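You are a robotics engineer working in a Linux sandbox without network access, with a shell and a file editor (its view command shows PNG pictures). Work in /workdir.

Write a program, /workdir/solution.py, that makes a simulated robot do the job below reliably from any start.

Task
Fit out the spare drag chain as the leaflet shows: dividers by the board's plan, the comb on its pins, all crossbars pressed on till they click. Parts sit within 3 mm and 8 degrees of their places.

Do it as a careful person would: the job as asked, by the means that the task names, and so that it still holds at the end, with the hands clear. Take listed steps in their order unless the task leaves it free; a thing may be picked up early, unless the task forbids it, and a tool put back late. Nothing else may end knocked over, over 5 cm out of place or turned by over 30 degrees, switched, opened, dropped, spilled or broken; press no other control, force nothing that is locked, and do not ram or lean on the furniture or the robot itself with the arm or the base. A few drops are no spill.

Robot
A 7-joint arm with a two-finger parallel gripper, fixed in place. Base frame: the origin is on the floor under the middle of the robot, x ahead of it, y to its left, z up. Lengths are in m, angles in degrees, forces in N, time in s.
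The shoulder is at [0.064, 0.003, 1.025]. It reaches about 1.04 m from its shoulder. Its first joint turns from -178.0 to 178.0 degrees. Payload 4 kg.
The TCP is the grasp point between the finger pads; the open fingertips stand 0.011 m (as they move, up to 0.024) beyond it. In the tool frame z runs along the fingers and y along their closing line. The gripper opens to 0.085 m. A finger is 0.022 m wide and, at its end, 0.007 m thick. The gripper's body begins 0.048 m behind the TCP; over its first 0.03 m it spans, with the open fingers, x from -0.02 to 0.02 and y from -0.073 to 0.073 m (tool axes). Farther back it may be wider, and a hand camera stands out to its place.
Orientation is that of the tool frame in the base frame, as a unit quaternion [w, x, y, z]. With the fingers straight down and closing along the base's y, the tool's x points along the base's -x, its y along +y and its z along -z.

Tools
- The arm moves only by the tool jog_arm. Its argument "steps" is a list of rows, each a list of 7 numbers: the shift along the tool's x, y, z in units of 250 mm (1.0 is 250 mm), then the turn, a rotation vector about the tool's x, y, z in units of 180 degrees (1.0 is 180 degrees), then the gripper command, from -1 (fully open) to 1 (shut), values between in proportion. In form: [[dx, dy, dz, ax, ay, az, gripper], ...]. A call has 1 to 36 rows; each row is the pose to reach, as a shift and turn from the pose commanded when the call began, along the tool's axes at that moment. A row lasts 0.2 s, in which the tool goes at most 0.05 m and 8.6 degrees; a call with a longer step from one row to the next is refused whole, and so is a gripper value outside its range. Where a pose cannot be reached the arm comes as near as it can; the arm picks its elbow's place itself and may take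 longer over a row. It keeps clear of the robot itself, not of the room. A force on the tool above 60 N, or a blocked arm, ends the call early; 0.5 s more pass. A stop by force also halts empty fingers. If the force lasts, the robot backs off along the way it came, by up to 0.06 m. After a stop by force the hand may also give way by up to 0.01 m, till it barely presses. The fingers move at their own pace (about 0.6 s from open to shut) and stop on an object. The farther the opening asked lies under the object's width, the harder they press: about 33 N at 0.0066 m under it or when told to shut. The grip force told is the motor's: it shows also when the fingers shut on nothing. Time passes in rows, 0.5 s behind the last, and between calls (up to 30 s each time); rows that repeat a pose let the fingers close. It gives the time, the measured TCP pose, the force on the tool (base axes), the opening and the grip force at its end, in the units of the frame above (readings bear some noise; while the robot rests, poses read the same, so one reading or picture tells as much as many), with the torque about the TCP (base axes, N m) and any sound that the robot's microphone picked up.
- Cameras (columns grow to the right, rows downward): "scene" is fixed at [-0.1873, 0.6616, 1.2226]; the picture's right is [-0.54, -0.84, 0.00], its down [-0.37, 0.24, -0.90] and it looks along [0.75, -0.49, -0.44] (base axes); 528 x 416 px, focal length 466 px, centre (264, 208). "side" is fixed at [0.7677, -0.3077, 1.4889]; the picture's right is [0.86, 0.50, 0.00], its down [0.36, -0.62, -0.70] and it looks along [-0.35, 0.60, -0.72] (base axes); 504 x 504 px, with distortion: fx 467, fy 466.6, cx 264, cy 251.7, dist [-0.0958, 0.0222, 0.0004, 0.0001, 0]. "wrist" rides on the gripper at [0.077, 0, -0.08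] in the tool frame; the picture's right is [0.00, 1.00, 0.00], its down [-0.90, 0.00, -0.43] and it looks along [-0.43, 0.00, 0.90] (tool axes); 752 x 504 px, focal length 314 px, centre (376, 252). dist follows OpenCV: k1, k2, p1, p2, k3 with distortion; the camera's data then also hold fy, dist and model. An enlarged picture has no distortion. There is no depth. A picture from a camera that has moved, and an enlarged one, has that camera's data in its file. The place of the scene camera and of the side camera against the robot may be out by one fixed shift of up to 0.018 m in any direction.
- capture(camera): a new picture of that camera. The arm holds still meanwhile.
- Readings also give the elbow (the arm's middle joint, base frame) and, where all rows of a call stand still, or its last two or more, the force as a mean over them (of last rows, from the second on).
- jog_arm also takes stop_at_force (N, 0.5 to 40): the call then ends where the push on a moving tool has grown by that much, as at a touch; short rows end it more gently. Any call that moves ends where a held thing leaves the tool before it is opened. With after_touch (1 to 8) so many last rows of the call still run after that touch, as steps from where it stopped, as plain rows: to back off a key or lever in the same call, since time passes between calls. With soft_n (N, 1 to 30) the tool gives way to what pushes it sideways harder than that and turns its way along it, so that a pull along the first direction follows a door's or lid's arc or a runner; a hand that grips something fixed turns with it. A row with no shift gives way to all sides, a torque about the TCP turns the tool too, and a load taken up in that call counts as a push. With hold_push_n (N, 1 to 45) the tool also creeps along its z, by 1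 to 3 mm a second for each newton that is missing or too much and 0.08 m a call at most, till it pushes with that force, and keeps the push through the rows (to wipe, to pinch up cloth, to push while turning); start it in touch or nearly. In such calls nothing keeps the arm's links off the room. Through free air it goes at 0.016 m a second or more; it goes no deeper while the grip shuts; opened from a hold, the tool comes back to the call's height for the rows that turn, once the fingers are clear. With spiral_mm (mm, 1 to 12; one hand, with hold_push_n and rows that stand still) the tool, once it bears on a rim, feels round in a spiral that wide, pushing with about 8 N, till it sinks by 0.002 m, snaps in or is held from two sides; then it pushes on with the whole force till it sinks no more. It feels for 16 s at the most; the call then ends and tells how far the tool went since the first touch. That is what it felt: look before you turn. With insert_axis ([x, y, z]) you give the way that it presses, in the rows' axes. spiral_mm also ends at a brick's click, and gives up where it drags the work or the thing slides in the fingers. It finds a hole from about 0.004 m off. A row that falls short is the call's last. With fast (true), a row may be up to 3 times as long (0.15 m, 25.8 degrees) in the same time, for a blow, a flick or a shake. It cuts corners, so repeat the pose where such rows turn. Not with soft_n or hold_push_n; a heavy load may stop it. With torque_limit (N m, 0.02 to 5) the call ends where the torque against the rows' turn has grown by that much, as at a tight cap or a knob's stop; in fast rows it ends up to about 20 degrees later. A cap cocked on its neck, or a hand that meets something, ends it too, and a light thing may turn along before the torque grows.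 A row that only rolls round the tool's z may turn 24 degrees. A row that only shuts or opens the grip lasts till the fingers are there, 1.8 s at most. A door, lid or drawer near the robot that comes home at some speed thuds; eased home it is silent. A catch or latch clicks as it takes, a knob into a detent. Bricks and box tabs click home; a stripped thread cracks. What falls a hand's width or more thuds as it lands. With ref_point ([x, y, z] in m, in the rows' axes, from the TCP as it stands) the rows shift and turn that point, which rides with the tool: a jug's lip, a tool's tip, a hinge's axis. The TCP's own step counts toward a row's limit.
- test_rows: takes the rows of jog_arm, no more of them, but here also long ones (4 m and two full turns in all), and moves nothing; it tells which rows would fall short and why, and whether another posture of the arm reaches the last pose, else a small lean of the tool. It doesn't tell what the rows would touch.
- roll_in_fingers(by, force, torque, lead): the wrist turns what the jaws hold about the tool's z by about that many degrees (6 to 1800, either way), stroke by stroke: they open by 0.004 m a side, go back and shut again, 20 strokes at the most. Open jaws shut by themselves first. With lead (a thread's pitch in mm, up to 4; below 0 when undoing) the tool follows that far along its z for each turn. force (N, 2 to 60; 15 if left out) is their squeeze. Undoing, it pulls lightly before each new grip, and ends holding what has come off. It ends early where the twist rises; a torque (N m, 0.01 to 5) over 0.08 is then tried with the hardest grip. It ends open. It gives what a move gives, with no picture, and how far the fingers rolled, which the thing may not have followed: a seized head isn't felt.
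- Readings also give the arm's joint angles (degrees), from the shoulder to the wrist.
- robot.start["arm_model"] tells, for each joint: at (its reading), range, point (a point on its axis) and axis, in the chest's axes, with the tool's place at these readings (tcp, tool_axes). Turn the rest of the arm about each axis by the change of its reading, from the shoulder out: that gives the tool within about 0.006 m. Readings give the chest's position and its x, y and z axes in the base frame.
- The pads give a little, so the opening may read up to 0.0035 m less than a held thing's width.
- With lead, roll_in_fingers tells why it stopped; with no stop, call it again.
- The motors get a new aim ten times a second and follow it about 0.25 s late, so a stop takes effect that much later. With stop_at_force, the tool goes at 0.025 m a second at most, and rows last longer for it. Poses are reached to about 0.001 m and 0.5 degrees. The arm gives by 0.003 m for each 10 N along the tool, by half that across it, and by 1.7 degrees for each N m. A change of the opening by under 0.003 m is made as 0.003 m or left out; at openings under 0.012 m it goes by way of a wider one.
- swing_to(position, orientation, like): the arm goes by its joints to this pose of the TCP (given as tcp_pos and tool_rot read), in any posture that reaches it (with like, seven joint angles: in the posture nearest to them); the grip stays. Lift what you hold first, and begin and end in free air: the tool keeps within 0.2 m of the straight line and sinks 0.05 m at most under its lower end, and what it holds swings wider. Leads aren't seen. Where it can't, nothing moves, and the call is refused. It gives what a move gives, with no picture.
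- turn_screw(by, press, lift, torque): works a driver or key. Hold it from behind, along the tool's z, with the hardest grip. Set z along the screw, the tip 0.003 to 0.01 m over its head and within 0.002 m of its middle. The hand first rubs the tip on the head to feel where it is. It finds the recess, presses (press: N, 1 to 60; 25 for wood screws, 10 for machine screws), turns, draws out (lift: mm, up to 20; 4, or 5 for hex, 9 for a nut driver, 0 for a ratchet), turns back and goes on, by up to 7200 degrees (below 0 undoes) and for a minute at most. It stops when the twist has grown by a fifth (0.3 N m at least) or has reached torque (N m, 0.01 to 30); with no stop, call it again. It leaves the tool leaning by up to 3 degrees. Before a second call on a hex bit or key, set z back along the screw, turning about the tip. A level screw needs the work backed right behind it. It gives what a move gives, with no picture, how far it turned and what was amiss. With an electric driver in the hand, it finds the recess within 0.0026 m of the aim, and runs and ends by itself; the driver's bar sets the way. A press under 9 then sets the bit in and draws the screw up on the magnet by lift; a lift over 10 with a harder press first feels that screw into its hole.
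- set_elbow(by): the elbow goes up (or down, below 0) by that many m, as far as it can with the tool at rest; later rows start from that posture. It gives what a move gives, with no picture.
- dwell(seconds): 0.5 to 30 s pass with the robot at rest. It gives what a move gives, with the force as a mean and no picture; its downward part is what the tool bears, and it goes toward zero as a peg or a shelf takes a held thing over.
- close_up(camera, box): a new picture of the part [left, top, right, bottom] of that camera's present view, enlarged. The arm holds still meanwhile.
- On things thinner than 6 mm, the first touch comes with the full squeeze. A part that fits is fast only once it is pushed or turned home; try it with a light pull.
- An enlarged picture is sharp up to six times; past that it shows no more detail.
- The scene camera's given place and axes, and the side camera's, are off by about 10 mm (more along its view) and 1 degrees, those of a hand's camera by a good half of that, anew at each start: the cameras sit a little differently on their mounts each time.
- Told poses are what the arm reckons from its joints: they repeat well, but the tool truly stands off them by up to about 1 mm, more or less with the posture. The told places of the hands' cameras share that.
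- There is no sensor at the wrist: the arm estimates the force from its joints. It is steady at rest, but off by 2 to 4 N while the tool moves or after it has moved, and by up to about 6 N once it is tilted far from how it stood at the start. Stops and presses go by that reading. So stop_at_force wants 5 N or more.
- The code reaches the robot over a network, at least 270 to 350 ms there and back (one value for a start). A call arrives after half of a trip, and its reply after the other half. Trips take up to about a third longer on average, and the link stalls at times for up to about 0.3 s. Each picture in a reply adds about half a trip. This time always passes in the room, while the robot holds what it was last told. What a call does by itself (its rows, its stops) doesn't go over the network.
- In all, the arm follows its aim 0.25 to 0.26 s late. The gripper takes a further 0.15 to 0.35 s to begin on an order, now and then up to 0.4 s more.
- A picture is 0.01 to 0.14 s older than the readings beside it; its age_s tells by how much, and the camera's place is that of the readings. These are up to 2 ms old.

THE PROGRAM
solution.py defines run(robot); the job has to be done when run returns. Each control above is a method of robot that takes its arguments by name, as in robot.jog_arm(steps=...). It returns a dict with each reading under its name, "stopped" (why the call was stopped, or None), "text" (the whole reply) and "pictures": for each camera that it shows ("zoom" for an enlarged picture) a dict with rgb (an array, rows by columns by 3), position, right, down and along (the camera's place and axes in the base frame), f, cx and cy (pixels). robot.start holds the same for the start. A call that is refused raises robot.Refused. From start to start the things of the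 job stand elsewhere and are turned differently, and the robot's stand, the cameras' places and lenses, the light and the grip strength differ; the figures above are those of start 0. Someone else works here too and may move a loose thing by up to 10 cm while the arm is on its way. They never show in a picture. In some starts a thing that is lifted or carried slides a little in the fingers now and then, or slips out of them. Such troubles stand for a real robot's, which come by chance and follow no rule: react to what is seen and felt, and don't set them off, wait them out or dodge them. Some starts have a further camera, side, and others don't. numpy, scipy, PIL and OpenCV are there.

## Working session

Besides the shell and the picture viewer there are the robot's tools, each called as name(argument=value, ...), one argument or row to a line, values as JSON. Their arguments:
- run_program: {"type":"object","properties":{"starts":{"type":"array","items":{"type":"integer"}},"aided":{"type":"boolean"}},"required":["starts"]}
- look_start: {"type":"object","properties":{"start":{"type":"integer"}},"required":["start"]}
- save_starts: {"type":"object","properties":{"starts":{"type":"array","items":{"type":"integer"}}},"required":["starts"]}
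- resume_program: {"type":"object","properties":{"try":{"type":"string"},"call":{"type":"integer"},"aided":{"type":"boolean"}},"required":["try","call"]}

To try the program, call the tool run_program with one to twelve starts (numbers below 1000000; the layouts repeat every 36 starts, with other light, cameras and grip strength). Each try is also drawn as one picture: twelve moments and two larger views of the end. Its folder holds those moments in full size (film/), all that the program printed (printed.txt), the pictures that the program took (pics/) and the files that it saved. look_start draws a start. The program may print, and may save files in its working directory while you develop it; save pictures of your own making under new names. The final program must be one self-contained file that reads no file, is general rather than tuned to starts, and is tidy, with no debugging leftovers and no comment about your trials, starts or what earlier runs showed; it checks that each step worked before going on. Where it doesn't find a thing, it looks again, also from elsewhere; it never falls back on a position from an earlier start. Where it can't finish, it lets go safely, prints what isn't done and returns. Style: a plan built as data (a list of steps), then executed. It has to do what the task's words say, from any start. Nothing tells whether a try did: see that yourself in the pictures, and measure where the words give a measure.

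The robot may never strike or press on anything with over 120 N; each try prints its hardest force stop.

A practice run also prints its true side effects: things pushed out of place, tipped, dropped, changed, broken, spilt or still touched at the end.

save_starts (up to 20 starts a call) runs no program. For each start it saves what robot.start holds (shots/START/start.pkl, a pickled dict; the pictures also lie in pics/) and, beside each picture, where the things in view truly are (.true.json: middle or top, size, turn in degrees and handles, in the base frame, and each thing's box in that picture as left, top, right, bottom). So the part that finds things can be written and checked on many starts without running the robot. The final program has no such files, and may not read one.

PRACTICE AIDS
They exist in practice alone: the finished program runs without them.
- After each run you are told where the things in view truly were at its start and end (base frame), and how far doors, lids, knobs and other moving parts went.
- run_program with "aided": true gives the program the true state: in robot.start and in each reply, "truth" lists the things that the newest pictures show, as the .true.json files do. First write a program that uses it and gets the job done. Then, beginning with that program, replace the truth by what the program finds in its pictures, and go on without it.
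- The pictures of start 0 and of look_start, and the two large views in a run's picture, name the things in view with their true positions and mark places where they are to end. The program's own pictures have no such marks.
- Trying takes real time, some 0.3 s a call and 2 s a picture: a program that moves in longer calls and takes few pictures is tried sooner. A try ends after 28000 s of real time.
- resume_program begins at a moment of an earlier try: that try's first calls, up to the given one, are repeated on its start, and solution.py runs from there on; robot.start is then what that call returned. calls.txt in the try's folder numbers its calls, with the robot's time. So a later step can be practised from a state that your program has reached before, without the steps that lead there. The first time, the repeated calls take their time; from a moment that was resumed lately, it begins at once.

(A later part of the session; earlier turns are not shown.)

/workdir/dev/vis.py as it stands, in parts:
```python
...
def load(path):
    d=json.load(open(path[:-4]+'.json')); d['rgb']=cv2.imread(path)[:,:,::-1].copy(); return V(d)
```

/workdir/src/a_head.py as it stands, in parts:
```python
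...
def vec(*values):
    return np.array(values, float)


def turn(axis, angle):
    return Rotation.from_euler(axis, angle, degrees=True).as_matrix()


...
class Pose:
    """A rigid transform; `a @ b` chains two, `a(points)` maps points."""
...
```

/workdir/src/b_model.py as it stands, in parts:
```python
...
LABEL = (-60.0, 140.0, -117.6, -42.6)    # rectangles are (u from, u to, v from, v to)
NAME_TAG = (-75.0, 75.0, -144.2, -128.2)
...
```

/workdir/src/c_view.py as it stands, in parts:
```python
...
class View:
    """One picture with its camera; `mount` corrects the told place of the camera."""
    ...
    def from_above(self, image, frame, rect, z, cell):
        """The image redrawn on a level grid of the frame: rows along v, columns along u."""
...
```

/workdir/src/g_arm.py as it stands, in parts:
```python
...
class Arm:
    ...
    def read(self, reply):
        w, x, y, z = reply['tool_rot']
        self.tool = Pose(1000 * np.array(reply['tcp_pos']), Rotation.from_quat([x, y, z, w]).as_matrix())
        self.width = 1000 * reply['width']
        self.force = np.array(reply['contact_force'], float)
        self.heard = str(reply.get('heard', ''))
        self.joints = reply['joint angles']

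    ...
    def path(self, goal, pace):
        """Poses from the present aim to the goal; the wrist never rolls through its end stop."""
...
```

run_program(
  starts=[7,8,14,23,27,35,20,11],
)

```text
start 7: the program ran to its end; ended at 55 s after 27 calls; force stops 0; side effects: none; picture: runs/012_start7/film.png
truly, at the start (base frame, m): yellow divider middle [0.336, 0.484, 0.764], turned -45.0 degrees; yellow divider middle [0.301, 0.52, 0.764], turned -45.0 degrees; yellow divider middle [0.276, 0.424, 0.764], turned -45.0 degrees; yellow divider middle [0.24, 0.46, 0.764], turned -45.0 degrees; yellow divider middle [0.216, 0.364, 0.764], turned -45.0 degrees; yellow divider middle [0.18, 0.4, 0.764], turned -45.0 degrees; strain relief comb middle [0.247, 0.303, 0.762], turned 128.0 degrees; blue crossbar middle [0.619, 0.173, 0.754], turned -45.0 degrees; blue crossbar middle [0.702, 0.206, 0.754], turned -101.0 degrees; blue crossbar middle [0.789, 0.133, 0.745], turned -34.0 degrees; blue crossbar middle [0.527, 0.081, 0.754], turned -45.0 degrees; blue crossbar middle [0.555, 0.053, 0.754], turned -45.0 degrees; blue crossbar middle [0.679, 0.043, 0.745], turned -42.0 degrees; green hose plug middle [0.786, 0.071, 0.747], turned -45.0 degrees; green hose plug middle [0.818, 0.039, 0.747], turned -45.0 degrees; red hose plug middle [0.849, 0.008, 0.747], turned -45.0 degrees
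truly, at the end (base frame, m): yellow divider middle [0.336, 0.484, 0.764], turned -45.0 degrees; yellow divider middle [0.301, 0.52, 0.764], turned -45.0 degrees; yellow divider middle [0.276, 0.424, 0.764], turned -45.0 degrees; yellow divider middle [0.24, 0.46, 0.764], turned -45.0 degrees; yellow divider middle [0.216, 0.364, 0.764], turned -45.0 degrees; yellow divider middle [0.18, 0.4, 0.764], turned -45.0 degrees; strain relief comb middle [0.247, 0.303, 0.762], turned 128.0 degrees; blue crossbar middle [0.619, 0.173, 0.754], turned -45.0 degrees; blue crossbar middle [0.702, 0.206, 0.754], turned -101.0 degrees; blue crossbar middle [0.789, 0.133, 0.745], turned -34.0 degrees; blue crossbar middle [0.527, 0.081, 0.754], turned -45.0 degrees; blue crossbar middle [0.555, 0.053, 0.754], turned -45.0 degrees; blue crossbar middle [0.679, 0.043, 0.745], turned -42.0 degrees; chain kit board middle [0.424, 0.269, 0.748], turned -45.0 degrees; spare drag chain middle [0.453, 0.297, 0.775], turned -45.0 degrees; chain leaflet middle [0.593, 0.473, 0.873], turned -45.0 degrees
score 0.6380279660224915 0.7440003156661987
kit [424.84 268.13 748.94] -45.83118761856092 mount [ 6.55 -2.66 -2.59] [-0.31 -0.36  0.8 ] [1. 1. 1. 1.]

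start 8: the program ran to its end; ended at 54 s after 27 calls; force stops 0; side effects: none; picture: runs/012_start8/film.png
truly, at the start (base frame, m): yellow divider middle [0.301, 0.59, 0.764], turned -45.0 degrees; yellow divider middle [0.265, 0.626, 0.764], turned -45.0 degrees; yellow divider middle [0.24, 0.53, 0.764], turned -45.0 degrees; yellow divider middle [0.205, 0.566, 0.764], turned -45.0 degrees; yellow divider middle [0.18, 0.47, 0.764], turned -45.0 degrees; yellow divider middle [0.145, 0.506, 0.764], turned -45.0 degrees; strain relief comb middle [0.262, 0.361, 0.762], turned 130.0 degrees; blue crossbar middle [0.583, 0.279, 0.754], turned -45.0 degrees; blue crossbar middle [0.646, 0.245, 0.754], turned 180.0 degrees; blue crossbar middle [0.692, 0.179, 0.745], turned -27.0 degrees; blue crossbar middle [0.442, 0.107, 0.754], turned -31.0 degrees; blue crossbar middle [0.58, 0.148, 0.754], turned 56.0 degrees; blue crossbar middle [0.488, 0.043, 0.745], turned 45.0 degrees; green hose plug middle [0.75, 0.177, 0.747], turned -45.0 degrees; green hose plug middle [0.783, 0.145, 0.747], turned -45.0 degrees; red hose plug middle [0.814, 0.114, 0.747], turned -45.0 degrees
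truly, at the end (base frame, m): yellow divider middle [0.301, 0.59, 0.764], turned -45.0 degrees; yellow divider middle [0.265, 0.626, 0.764], turned -45.0 degrees; yellow divider middle [0.24, 0.53, 0.764], turned -45.0 degrees; yellow divider middle [0.205, 0.566, 0.764], turned -45.0 degrees; yellow divider middle [0.18, 0.47, 0.764], turned -45.0 degrees; yellow divider middle [0.145, 0.506, 0.764], turned -45.0 degrees; strain relief comb middle [0.262, 0.361, 0.762], turned 130.0 degrees; blue crossbar middle [0.583, 0.279, 0.754], turned -45.0 degrees; blue crossbar middle [0.646, 0.245, 0.754], turned 180.0 degrees; blue crossbar middle [0.692, 0.179, 0.745], turned -27.0 degrees; blue crossbar middle [0.442, 0.107, 0.754], turned -31.0 degrees; blue crossbar middle [0.58, 0.148, 0.754], turned 56.0 degrees; blue crossbar middle [0.488, 0.043, 0.745], turned 45.0 degrees; chain kit board middle [0.389, 0.375, 0.748], turned -45.0 degrees; spare drag chain middle [0.417, 0.403, 0.775], turned -45.0 degrees
score 0.7095471024513245 0.7136725187301636
kit [389.4  374.39 748.67] -45.08173139185197 mount [ 1.73 -1.58 -1.78] [-0.21 -0.5  -0.03] [1.   0.99 1.   1.  ]

start 14: the program ran to its end; ended at 52 s after 27 calls; force stops 0; side effects: none; picture: runs/012_start14/film.png
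truly, at the start (base frame, m): yellow divider middle [0.265, 0.626, 0.764], turned -45.0 degrees; yellow divider middle [0.23, 0.661, 0.764], turned -45.0 degrees; yellow divider middle [0.205, 0.566, 0.764], turned -45.0 degrees; yellow divider middle [0.17, 0.601, 0.764], turned -45.0 degrees; yellow divider middle [0.145, 0.506, 0.764], turned -45.0 degrees; yellow divider middle [0.11, 0.541, 0.764], turned -45.0 degrees; strain relief comb middle [0.276, 0.365, 0.762], turned 118.0 degrees; blue crossbar middle [0.584, 0.382, 0.754], turned 76.0 degrees; blue crossbar middle [0.576, 0.286, 0.754], turned -45.0 degrees; blue crossbar middle [0.652, 0.242, 0.748], turned -158.0 degrees; blue crossbar middle [0.443, 0.214, 0.754], turned -54.0 degrees; blue crossbar middle [0.479, 0.156, 0.754], turned -78.0 degrees; blue crossbar middle [0.612, 0.148, 0.745], turned 114.0 degrees; chain kit board middle [0.354, 0.41, 0.748], turned -45.0 degrees; spare drag chain middle [0.382, 0.438, 0.775], turned -45.0 degrees
truly, at the end (base frame, m): yellow divider middle [0.265, 0.626, 0.764], turned -45.0 degrees; yellow divider middle [0.23, 0.661, 0.764], turned -45.0 degrees; yellow divider middle [0.205, 0.566, 0.764], turned -45.0 degrees; yellow divider middle [0.17, 0.601, 0.764], turned -45.0 degrees; yellow divider middle [0.145, 0.506, 0.764], turned -45.0 degrees; yellow divider middle [0.11, 0.541, 0.764], turned -45.0 degrees; strain relief comb middle [0.276, 0.365, 0.762], turned 118.0 degrees; blue crossbar middle [0.584, 0.382, 0.754], turned 76.0 degrees; blue crossbar middle [0.576, 0.286, 0.754], turned -45.0 degrees; blue crossbar middle [0.652, 0.242, 0.748], turned -158.0 degrees; blue crossbar middle [0.443, 0.214, 0.754], turned -54.0 degrees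; blue crossbar middle [0.479, 0.156, 0.754], turned -78.0 degrees; blue crossbar middle [0.612, 0.148, 0.745], turned 114.0 degrees; chain kit board middle [0.354, 0.41, 0.748], turned -45.0 degrees; spare drag chain middle [0.382, 0.438, 0.775], turned -45.0 degrees
score 0.5789846777915955 0.6150573492050171
kit [353.99 410.8  748.13] -44.99717928451332 mount [ 1.91  0.59 10.94] [-0.06 -0.29  0.39] [0.92 0.88 0.92 0.89]

start 23: the program ran to its end; ended at 52 s after 27 calls; force stops 0; side effects: none; picture: runs/012_start23/film.png
truly, at the start (base frame, m): yellow divider middle [0.336, 0.626, 0.764], turned -45.0 degrees; yellow divider middle [0.301, 0.661, 0.764], turned -45.0 degrees; yellow divider middle [0.276, 0.566, 0.764], turned -45.0 degrees; yellow divider middle [0.24, 0.601, 0.764], turned -45.0 degrees; yellow divider middle [0.216, 0.506, 0.764], turned -45.0 degrees; yellow divider middle [0.18, 0.541, 0.764], turned -45.0 degrees; strain relief comb middle [0.279, 0.312, 0.748], turned 61.0 degrees; blue crossbar middle [0.619, 0.315, 0.754], turned -45.0 degrees; blue crossbar middle [0.647, 0.286, 0.754], turned -45.0 degrees; blue crossbar middle [0.666, 0.218, 0.754], turned 73.0 degrees; blue crossbar middle [0.448, 0.212, 0.754], turned -166.0 degrees; blue crossbar middle [0.492, 0.128, 0.754], turned -102.0 degrees; blue crossbar middle [0.646, 0.125, 0.745], turned -114.0 degrees; chain kit board middle [0.424, 0.41, 0.748], turned -45.0 degrees; spare drag chain middle [0.453, 0.438, 0.775], turned -45.0 degrees
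truly, at the end (base frame, m): yellow divider middle [0.336, 0.626, 0.764], turned -45.0 degrees; yellow divider middle [0.301, 0.661, 0.764], turned -45.0 degrees; yellow divider middle [0.276, 0.566, 0.764], turned -45.0 degrees; yellow divider middle [0.24, 0.601, 0.764], turned -45.0 degrees; yellow divider middle [0.216, 0.506, 0.764], turned -45.0 degrees; yellow divider middle [0.18, 0.541, 0.764], turned -45.0 degrees; strain relief comb middle [0.279, 0.312, 0.748], turned 61.0 degrees; blue crossbar middle [0.619, 0.315, 0.754], turned -45.0 degrees; blue crossbar middle [0.647, 0.286, 0.754], turned -45.0 degrees; blue crossbar middle [0.666, 0.218, 0.754], turned 73.0 degrees; blue crossbar middle [0.448, 0.212, 0.754], turned -166.0 degrees; blue crossbar middle [0.492, 0.128, 0.754], turned -102.0 degrees; blue crossbar middle [0.646, 0.125, 0.745], turned -114.0 degrees; chain kit board middle [0.424, 0.41, 0.748], turned -45.0 degrees; spare drag chain middle [0.453, 0.438, 0.775], turned -45.0 degrees
score 0.7111096978187561 0.718374490737915
kit [423.25 411.13 749.95] -44.539164026733346 mount [ 1.33 -1.59  6.33] [-0.12  0.55 -0.11] [0.98 0.98 0.98 0.95]

start 27: the program ran to its end; ended at 53 s after 27 calls; force stops 0; side effects: none; picture: runs/012_start27/film.png
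truly, at the start (base frame, m): yellow divider middle [0.301, 0.59, 0.764], turned -45.0 degrees; yellow divider middle [0.265, 0.626, 0.764], turned -45.0 degrees; yellow divider middle [0.24, 0.53, 0.764], turned -45.0 degrees; yellow divider middle [0.205, 0.566, 0.764], turned -45.0 degrees; yellow divider middle [0.18, 0.47, 0.764], turned -45.0 degrees; yellow divider middle [0.145, 0.506, 0.764], turned -45.0 degrees; strain relief comb middle [0.257, 0.282, 0.76], turned -15.0 degrees; blue crossbar middle [0.583, 0.279, 0.754], turned -45.0 degrees; blue crossbar middle [0.675, 0.287, 0.754], turned 120.0 degrees; blue crossbar middle [0.624, 0.118, 0.745], turned 130.0 degrees; blue crossbar middle [0.429, 0.232, 0.754], turned -158.0 degrees; blue crossbar middle [0.528, 0.194, 0.754], turned -10.0 degrees; blue crossbar middle [0.528, 0.077, 0.754], turned 60.0 degrees
truly, at the end (base frame, m): yellow divider middle [0.301, 0.59, 0.764], turned -45.0 degrees; yellow divider middle [0.265, 0.626, 0.764], turned -45.0 degrees; yellow divider middle [0.24, 0.53, 0.764], turned -45.0 degrees; yellow divider middle [0.205, 0.566, 0.764], turned -45.0 degrees; yellow divider middle [0.18, 0.47, 0.764], turned -45.0 degrees; yellow divider middle [0.145, 0.506, 0.764], turned -45.0 degrees; strain relief comb middle [0.257, 0.282, 0.76], turned -15.0 degrees; blue crossbar middle [0.583, 0.279, 0.754], turned -45.0 degrees; blue crossbar middle [0.675, 0.287, 0.754], turned 120.0 degrees; blue crossbar middle [0.624, 0.118, 0.745], turned 130.0 degrees; blue crossbar middle [0.429, 0.232, 0.754], turned -158.0 degrees; blue crossbar middle [0.528, 0.194, 0.754], turned -10.0 degrees; blue crossbar middle [0.528, 0.077, 0.754], turned 60.0 degrees; chain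 kit board middle [0.389, 0.375, 0.748], turned -45.0 degrees; spare drag chain middle [0.417, 0.403, 0.775], turned -45.0 degrees
score 0.5585879683494568 0.6762100458145142
kit [386.97 375.89 748.46] -44.74604133071134 mount [ -6.08  -2.56 -10.42] [0.07 0.73 0.03] [0.93 0.93 0.92 0.93]

start 35: the program ran to its end; ended at 54 s after 27 calls; force stops 0; side effects: none; picture: runs/012_start35/film.png
truly, at the start (base frame, m): yellow divider middle [0.442, 0.59, 0.764], turned -45.0 degrees; yellow divider middle [0.407, 0.626, 0.764], turned -45.0 degrees; yellow divider middle [0.382, 0.53, 0.764], turned -45.0 degrees; yellow divider middle [0.346, 0.566, 0.764], turned -45.0 degrees; yellow divider middle [0.322, 0.47, 0.764], turned -45.0 degrees; yellow divider middle [0.286, 0.506, 0.764], turned -45.0 degrees; strain relief comb middle [0.402, 0.333, 0.762], turned -137.0 degrees; blue crossbar middle [0.779, 0.357, 0.748], turned 138.0 degrees; blue crossbar middle [0.722, 0.248, 0.754], turned -107.0 degrees; blue crossbar middle [0.813, 0.135, 0.745], turned -132.0 degrees; blue crossbar middle [0.639, 0.211, 0.754], turned 144.0 degrees; blue crossbar middle [0.661, 0.159, 0.754], turned -45.0 degrees; blue crossbar middle [0.752, 0.077, 0.745], turned 82.0 degrees; chain kit board middle [0.53, 0.375, 0.748], turned -45.0 degrees
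truly, at the end (base frame, m): yellow divider middle [0.442, 0.59, 0.764], turned -45.0 degrees; yellow divider middle [0.407, 0.626, 0.764], turned -45.0 degrees; yellow divider middle [0.382, 0.53, 0.764], turned -45.0 degrees; yellow divider middle [0.346, 0.566, 0.764], turned -45.0 degrees; yellow divider middle [0.322, 0.47, 0.764], turned -45.0 degrees; yellow divider middle [0.286, 0.506, 0.764], turned -45.0 degrees; strain relief comb middle [0.402, 0.333, 0.762], turned -137.0 degrees; blue crossbar middle [0.779, 0.357, 0.748], turned 138.0 degrees; blue crossbar middle [0.722, 0.248, 0.754], turned -107.0 degrees; blue crossbar middle [0.813, 0.135, 0.745], turned -132.0 degrees; blue crossbar middle [0.639, 0.211, 0.754], turned 144.0 degrees; blue crossbar middle [0.661, 0.159, 0.754], turned -45.0 degrees; blue crossbar middle [0.752, 0.077, 0.745], turned 82.0 degrees; chain kit board middle [0.53, 0.375, 0.748], turned -45.0 degrees; spare drag chain middle [0.559, 0.403, 0.775], turned -45.0 degrees
score 0.7171401977539062 0.7438993453979492
kit [531.18 375.12 748.69] -45.171947837095416 mount [ 1.84 -1.2  -4.64] [-0.92 -0.3   0.46] [0.96 0.97 0.94 0.96]

start 20: the program ran to its end; ended at 56 s after 27 calls; force stops 0; side effects: none; picture: runs/012_start20/film.png
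truly, at the start (base frame, m): yellow divider middle [0.58, 0.305, 0.764], turned -90.0 degrees; yellow divider middle [0.58, 0.355, 0.764], turned -90.0 degrees; yellow divider middle [0.495, 0.305, 0.764], turned -90.0 degrees; yellow divider middle [0.495, 0.355, 0.764], turned -90.0 degrees; yellow divider middle [0.41, 0.305, 0.764], turned -90.0 degrees; yellow divider middle [0.41, 0.355, 0.764], turned -90.0 degrees; strain relief comb middle [0.354, 0.123, 0.762], turned -85.0 degrees; blue crossbar middle [0.603, -0.11, 0.754], turned 79.0 degrees; blue crossbar middle [0.56, -0.155, 0.754], turned -90.0 degrees; blue crossbar middle [0.568, -0.228, 0.752], turned -55.0 degrees; blue crossbar middle [0.382, -0.061, 0.754], turned 94.0 degrees; blue crossbar middle [0.43, -0.155, 0.754], turned -90.0 degrees; blue crossbar middle [0.387, -0.279, 0.745], turned -125.0 degrees; spare drag chain middle [0.53, 0.09, 0.775], turned -90.0 degrees; chain kit board middle [0.49, 0.09, 0.748], turned -90.0 degrees; green hose plug middle [0.606, -0.305, 0.747], turned -90.0 degrees
truly, at the end (base frame, m): yellow divider middle [0.58, 0.305, 0.764], turned -90.0 degrees; yellow divider middle [0.58, 0.355, 0.764], turned -90.0 degrees; yellow divider middle [0.495, 0.305, 0.764], turned -90.0 degrees; yellow divider middle [0.495, 0.355, 0.764], turned -90.0 degrees; yellow divider middle [0.41, 0.305, 0.764], turned -90.0 degrees; yellow divider middle [0.41, 0.355, 0.764], turned -90.0 degrees; strain relief comb middle [0.354, 0.123, 0.762], turned -85.0 degrees; blue crossbar middle [0.603, -0.11, 0.754], turned 79.0 degrees; blue crossbar middle [0.56, -0.155, 0.754], turned -90.0 degrees; blue crossbar middle [0.568, -0.228, 0.752], turned -55.0 degrees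; blue crossbar middle [0.382, -0.061, 0.754], turned 94.0 degrees; blue crossbar middle [0.43, -0.155, 0.754], turned -90.0 degrees; blue crossbar middle [0.387, -0.279, 0.745], turned -125.0 degrees; chain kit board middle [0.49, 0.09, 0.748], turned -90.0 degrees; spare drag chain middle [0.53, 0.09, 0.775], turned -90.0 degrees
score 0.6557024717330933 0.6954118013381958
kit [490.43  88.54 748.78] -90.92674789315222 mount [1.59 1.22 7.78] [ 0.23 -0.45  0.5 ] [0.96 0.9  0.96 0.93]

start 11: the program ran to its end; ended at 53 s after 27 calls; force stops 0; side effects: none; picture: runs/012_start11/film.png
truly, at the start (base frame, m): yellow divider middle [0.371, 0.59, 0.764], turned -45.0 degrees; yellow divider middle [0.336, 0.626, 0.764], turned -45.0 degrees; yellow divider middle [0.311, 0.53, 0.764], turned -45.0 degrees; yellow divider middle [0.276, 0.566, 0.764], turned -45.0 degrees; yellow divider middle [0.251, 0.47, 0.764], turned -45.0 degrees; yellow divider middle [0.216, 0.506, 0.764], turned -45.0 degrees; strain relief comb middle [0.23, 0.411, 0.762], turned -170.0 degrees; blue crossbar middle [0.685, 0.367, 0.754], turned -81.0 degrees; blue crossbar middle [0.682, 0.251, 0.754], turned -45.0 degrees; blue crossbar middle [0.747, 0.243, 0.754], turned -69.0 degrees; blue crossbar middle [0.507, 0.206, 0.754], turned 154.0 degrees; blue crossbar middle [0.59, 0.159, 0.754], turned -45.0 degrees; blue crossbar middle [0.653, 0.124, 0.754], turned 25.0 degrees
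truly, at the end (base frame, m): yellow divider middle [0.371, 0.59, 0.764], turned -45.0 degrees; yellow divider middle [0.336, 0.626, 0.764], turned -45.0 degrees; yellow divider middle [0.311, 0.53, 0.764], turned -45.0 degrees; yellow divider middle [0.276, 0.566, 0.764], turned -45.0 degrees; yellow divider middle [0.251, 0.47, 0.764], turned -45.0 degrees; yellow divider middle [0.216, 0.506, 0.764], turned -45.0 degrees; strain relief comb middle [0.23, 0.411, 0.762], turned -170.0 degrees; blue crossbar middle [0.685, 0.367, 0.754], turned -81.0 degrees; blue crossbar middle [0.682, 0.251, 0.754], turned -45.0 degrees; blue crossbar middle [0.747, 0.243, 0.754], turned -69.0 degrees; blue crossbar middle [0.507, 0.206, 0.754], turned 154.0 degrees; blue crossbar middle [0.59, 0.159, 0.754], turned -45.0 degrees; blue crossbar middle [0.653, 0.124, 0.754], turned 25.0 degrees; chain kit board middle [0.46, 0.375, 0.748], turned -45.0 degrees; spare drag chain middle [0.488, 0.403, 0.775], turned -45.0 degrees
score 0.676970899105072 0.7428892850875854
kit [459.02 376.07 749.22] -44.96658995477831 mount [ 2.63 -0.11 -6.39] [0.42 0.47 0.5 ] [0.98 0.98 0.99 0.98]
```

```bash
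cd /workdir; cat > dev/lib.py <<'E'
import glob,time,pickle,json,os,sys
exec(''.join(open(f).read() for f in sorted(glob.glob('src/[a-z]_*.py'))))
def things(i):
    T={}
    for f in glob.glob(f'shots/{i%36}/pics/*.true.json'):
        for t in json.load(open(f))['things']: T[(t['name'],tuple(t['centre']))]=t
    return list(T.values())
def true_kit(i):
    d=[t for t in things(i) if 'divider' in t['name']]
    R=turn('z',d[0]['yaw']); p=np.mean([t['centre'] for t in d],0)*1000-R@vec(-240,5,15)
    return Pose(p,R)
LOGS={int(f.split('start')[1].split('/')[0]):f for f in sorted(glob.glob('runs/01[12]_start*/log.pkl'))}
def loadlog(i):
    L=pickle.load(open(LOGS[i],'rb')); return L,Pose(*L['kit']),Pose(*L['mount'])
def save(name,im): cv2.imwrite('pics/'+name+'.png',np.clip(im,0,255).astype(np.uint8)[:,:,::-1])
def tile(ims,cols):
    h=max(i.shape[0] for i in ims); w=max(i.shape[1] for i in ims)
    M=np.zeros((h*((len(ims)+cols-1)//cols),w*cols,3),np.float32)
    for k,i in enumerate(ims): M[k//cols*h:k//cols*h+i.shape[0],k%cols*w:k%cols*w+i.shape[1]]=i
    return M
def pic(path,mount=Pose()):
    d=json.load(open(path[:-4]+'.json')); d['rgb']=cv2.imread(path)[:,:,::-1].copy(); return View(d,mount)
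E
python3 - <<'E'
exec(open('dev/lib.py').read())
ims=[]
for i in [7,20,27,23]:
    L,kit,m=loadlog(i); K=true_kit(i); v=View(L['survey'],m)
    o,_=v.from_above(v.rgb,K,(-320,400,-200,160),0.6,1.0); o=o[::-1].copy()
    for r in [LABEL,NAME_TAG,(-310,310,-150,150)]:
        cv2.rectangle(o,(int(r[0]+320),int(159-r[2])),(int(r[1]+320),int(159-r[3])),(255,0,0),1)
    ims.append(o)
save('m1',tile(ims,2))
E
```

```text
(no output)
```

View /workdir/pics/m1.png

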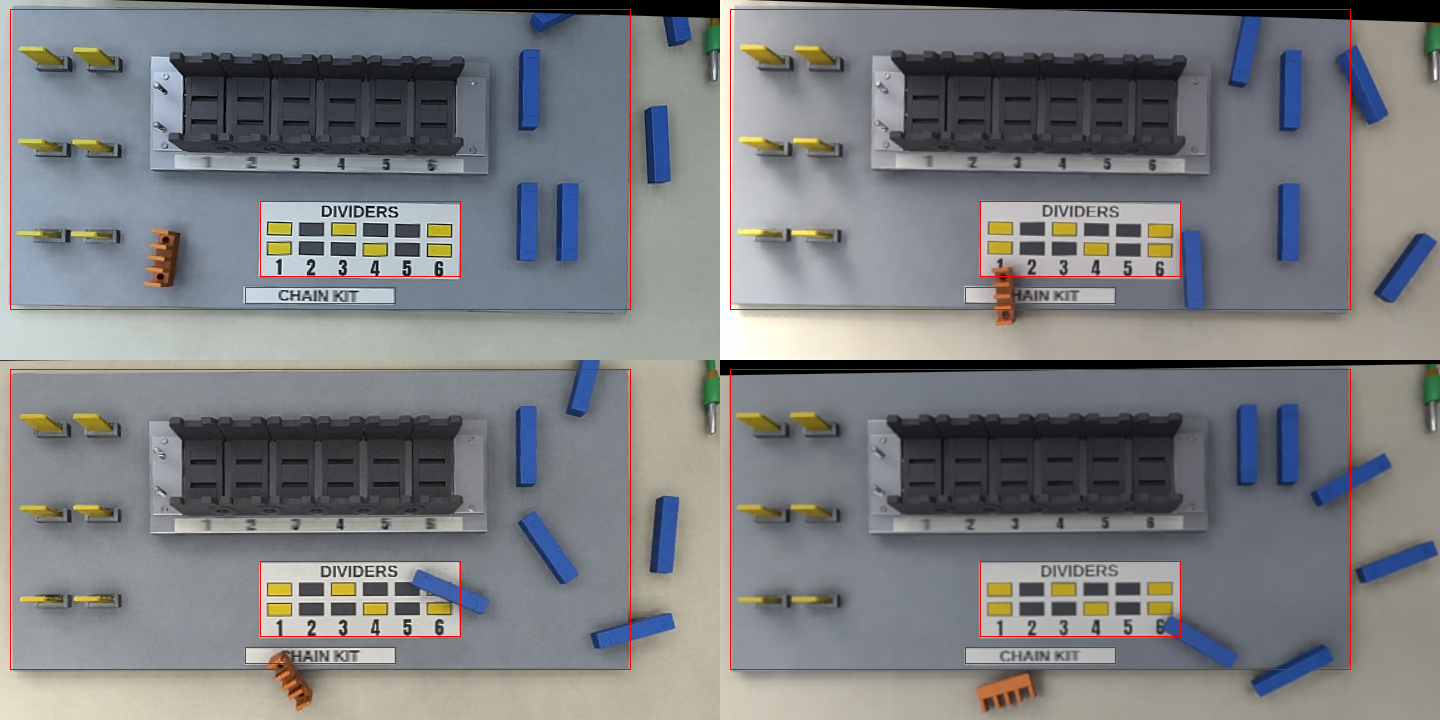

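```bash
cd /workdir; ls; ls src dev runs; wc -l src/*.py dev/*.py; cat src/a_head.py src/b_model.py src/c_view.py
```

```text
dev
pics
runs
shots
solution.py
src
start0
tab.py
dev:
ba.py
base.py
e1.py
e2.py
e3.py
e4.py
e5.py
e6.py
lib.py
mont.py
o.py
t1.py
vis.py
x0.npy

runs:
002_start1
004_start0
005_start0
006_start0
007_start0
008_start0
009_start0
010_start0
011_start0
011_start4
012_start11
012_start14
012_start20
012_start23
012_start27
012_start35
012_start7
012_start8

src:
a_head.py
b_model.py
c_view.py
d_kit.py
g_arm.py
   80 src/a_head.py
   26 src/b_model.py
   41 src/c_view.py
  117 src/d_kit.py
  109 src/g_arm.py
   33 dev/ba.py
   48 dev/base.py
   28 dev/e1.py
   38 dev/e2.py
   54 dev/e3.py
   21 dev/e4.py
   18 dev/e5.py
   32 dev/e6.py
   22 dev/lib.py
   10 dev/mont.py
   30 dev/o.py
   16 dev/t1.py
   24 dev/vis.py
  747 total
"""Fit out the spare drag chain: dividers by the board's plan, the comb, then the crossbars.

Lengths are in mm and angles in degrees; metres appear only in calls to the robot.
The kit frame has its origin in the middle of the board's top, u (x) along the chain from
link 1 to link 6, v (y) from the plan label toward the leaflet, and z up.
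"""
from dataclasses import dataclass
from itertools import product

import cv2
import numpy as np
from scipy.ndimage import map_coordinates
from scipy.optimize import least_squares
from scipy.spatial.transform import Rotation


class Trouble(Exception):
    """A step did not work out."""


# ---------------------------------------------------------------- geometry

UP = np.array([0.0, 0.0, 1.0])
DOWN = np.diag([1.0, -1.0, -1.0])       # fingers down, hand camera on the +x side


def vec(*values):
    return np.array(values, float)


def turn(axis, angle):
    return Rotation.from_euler(axis, angle, degrees=True).as_matrix()


def spin(rotvec):
    return Rotation.from_rotvec(rotvec, degrees=True).as_matrix()


def rotvec_of(R):
    return Rotation.from_matrix(R).as_rotvec(degrees=True)


def wrap(angle):
    return (angle + 180.0) % 360.0 - 180.0


def azimuth(v):
    return float(np.degrees(np.arctan2(v[1], v[0])))


def angle_between(a, b):
    return float(np.degrees(np.arctan2(np.linalg.norm(np.cross(a, b)), np.dot(a, b))))


def corners(xs, ys, zs):
    return np.array(list(product(xs, ys, zs)), float)


class Pose:
    """A rigid transform; `a @ b` chains two, `a(points)` maps points."""

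    def __init__(self, p=(0, 0, 0), R=np.eye(3)):
        self.p, self.R = np.array(p, float), np.array(R, float)

    def __matmul__(self, other):
        return Pose(self(other.p), self.R @ other.R)

    def __call__(self, points):
        return np.asarray(points, float) @ self.R.T + self.p

    def inv(self):
        return Pose(-self.R.T @ self.p, self.R.T)

    def shifted(self, by):
        return Pose(self.p + by, self.R)

    def nudged(self, x):
        """Moved by x[:3] and turned by x[3:], both in its own axes."""
        return self @ Pose(x[:3], spin(x[3:6]))


# ---------------------------------------------------------------- the kit's dimensions

BENCH_HEIGHT = 750.0                     # where the search for the board begins
BENCH_Z = -9.0                           # bench top in the kit frame
BOARD = (310.0, 150.0)                   # half length, half width
LABEL_Z = 1.0
LABEL = (-60.0, 140.0, -117.6, -42.6)    # rectangles are (u from, u to, v from, v to)
NAME_TAG = (-75.0, 75.0, -144.2, -128.2)
CELL = (12.3, 6.65)
CELL_U = [-40.0 + 32.0 * k for k in range(6)]
CELL_V = [-89.1, -69.7]
PLATE, PLATE_Z = (-165.0, 165.0, -15.0, 95.0), 12.0
CHAIN, CHAIN_Z = (-131.0, 131.0, 2.0, 78.0), 52.0
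CHAIN_V = 40.0
LINK_U = [43.65 * (k - 2.5) for k in range(6)]
SLOT_V = [CHAIN_V - 11.0, CHAIN_V + 11.0]
FLOOR_Z = 20.5
PIN_U = -149.0
HOLDERS = list(product((-215.0, -265.0), (90.0, 5.0, -80.0)))


def cell_rect(link, row):
    u, v = CELL_U[link], CELL_V[row]
    return u - CELL[0], u + CELL[0], v - CELL[1], v + CELL[1]


# ---------------------------------------------------------------- pictures

class View:
    """One picture with its camera; `mount` corrects the told place of the camera."""

    def __init__(self, picture, mount=Pose()):
        axes = np.column_stack([picture['right'], picture['down'], picture['along']])
        self.told = Pose(1000 * np.array(picture['position']), Rotation.from_matrix(axes).as_matrix())
        self.camera = self.told @ mount
        self.rgb = np.asarray(picture['rgb'], np.float32)
        self.f = float(picture['f'])
        self.centre = vec(picture['cx'], picture['cy']) - 0.5
        self.size = vec(self.rgb.shape[1], self.rgb.shape[0])

    def project(self, points):
        q = (points - self.camera.p) @ self.camera.R
        return self.centre + self.f * q[..., :2] / np.maximum(q[..., 2:], 1.0)

    def on_level(self, pixels, z):
        """Where the rays through these pixels meet the level z."""
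        pixels = np.asarray(pixels, float)
        rays = np.concatenate([(pixels - self.centre) / self.f, np.ones_like(pixels[..., :1])], -1)
        rays = rays @ self.camera.R.T
        return self.camera.p + rays * (z - self.camera.p[2]) / np.minimum(rays[..., 2:], -1e-3)

    def inside(self, pixels, margin=2.0):
        return np.all((pixels >= margin) & (pixels <= self.size - 1 - margin), axis=-1)

    def from_above(self, image, frame, rect, z, cell):
        """The image redrawn on a level grid of the frame: rows along v, columns along u."""
        u, v = np.meshgrid(np.arange(rect[0], rect[1], cell), np.arange(rect[2], rect[3], cell))
        pixels = self.project(frame(np.stack([u, v, np.full_like(u, z)], -1))).astype(np.float32)
        pixels = np.clip(pixels, -10, self.size.astype(np.float32) + 10)
        drawn = cv2.remap(image, pixels[..., 0], pixels[..., 1], cv2.INTER_LINEAR)
        return drawn, self.inside(pixels, 0.0)


def sample(image, pixels):
    return map_coordinates(image, [pixels[..., 1], pixels[..., 0]], order=1, mode='nearest')
```

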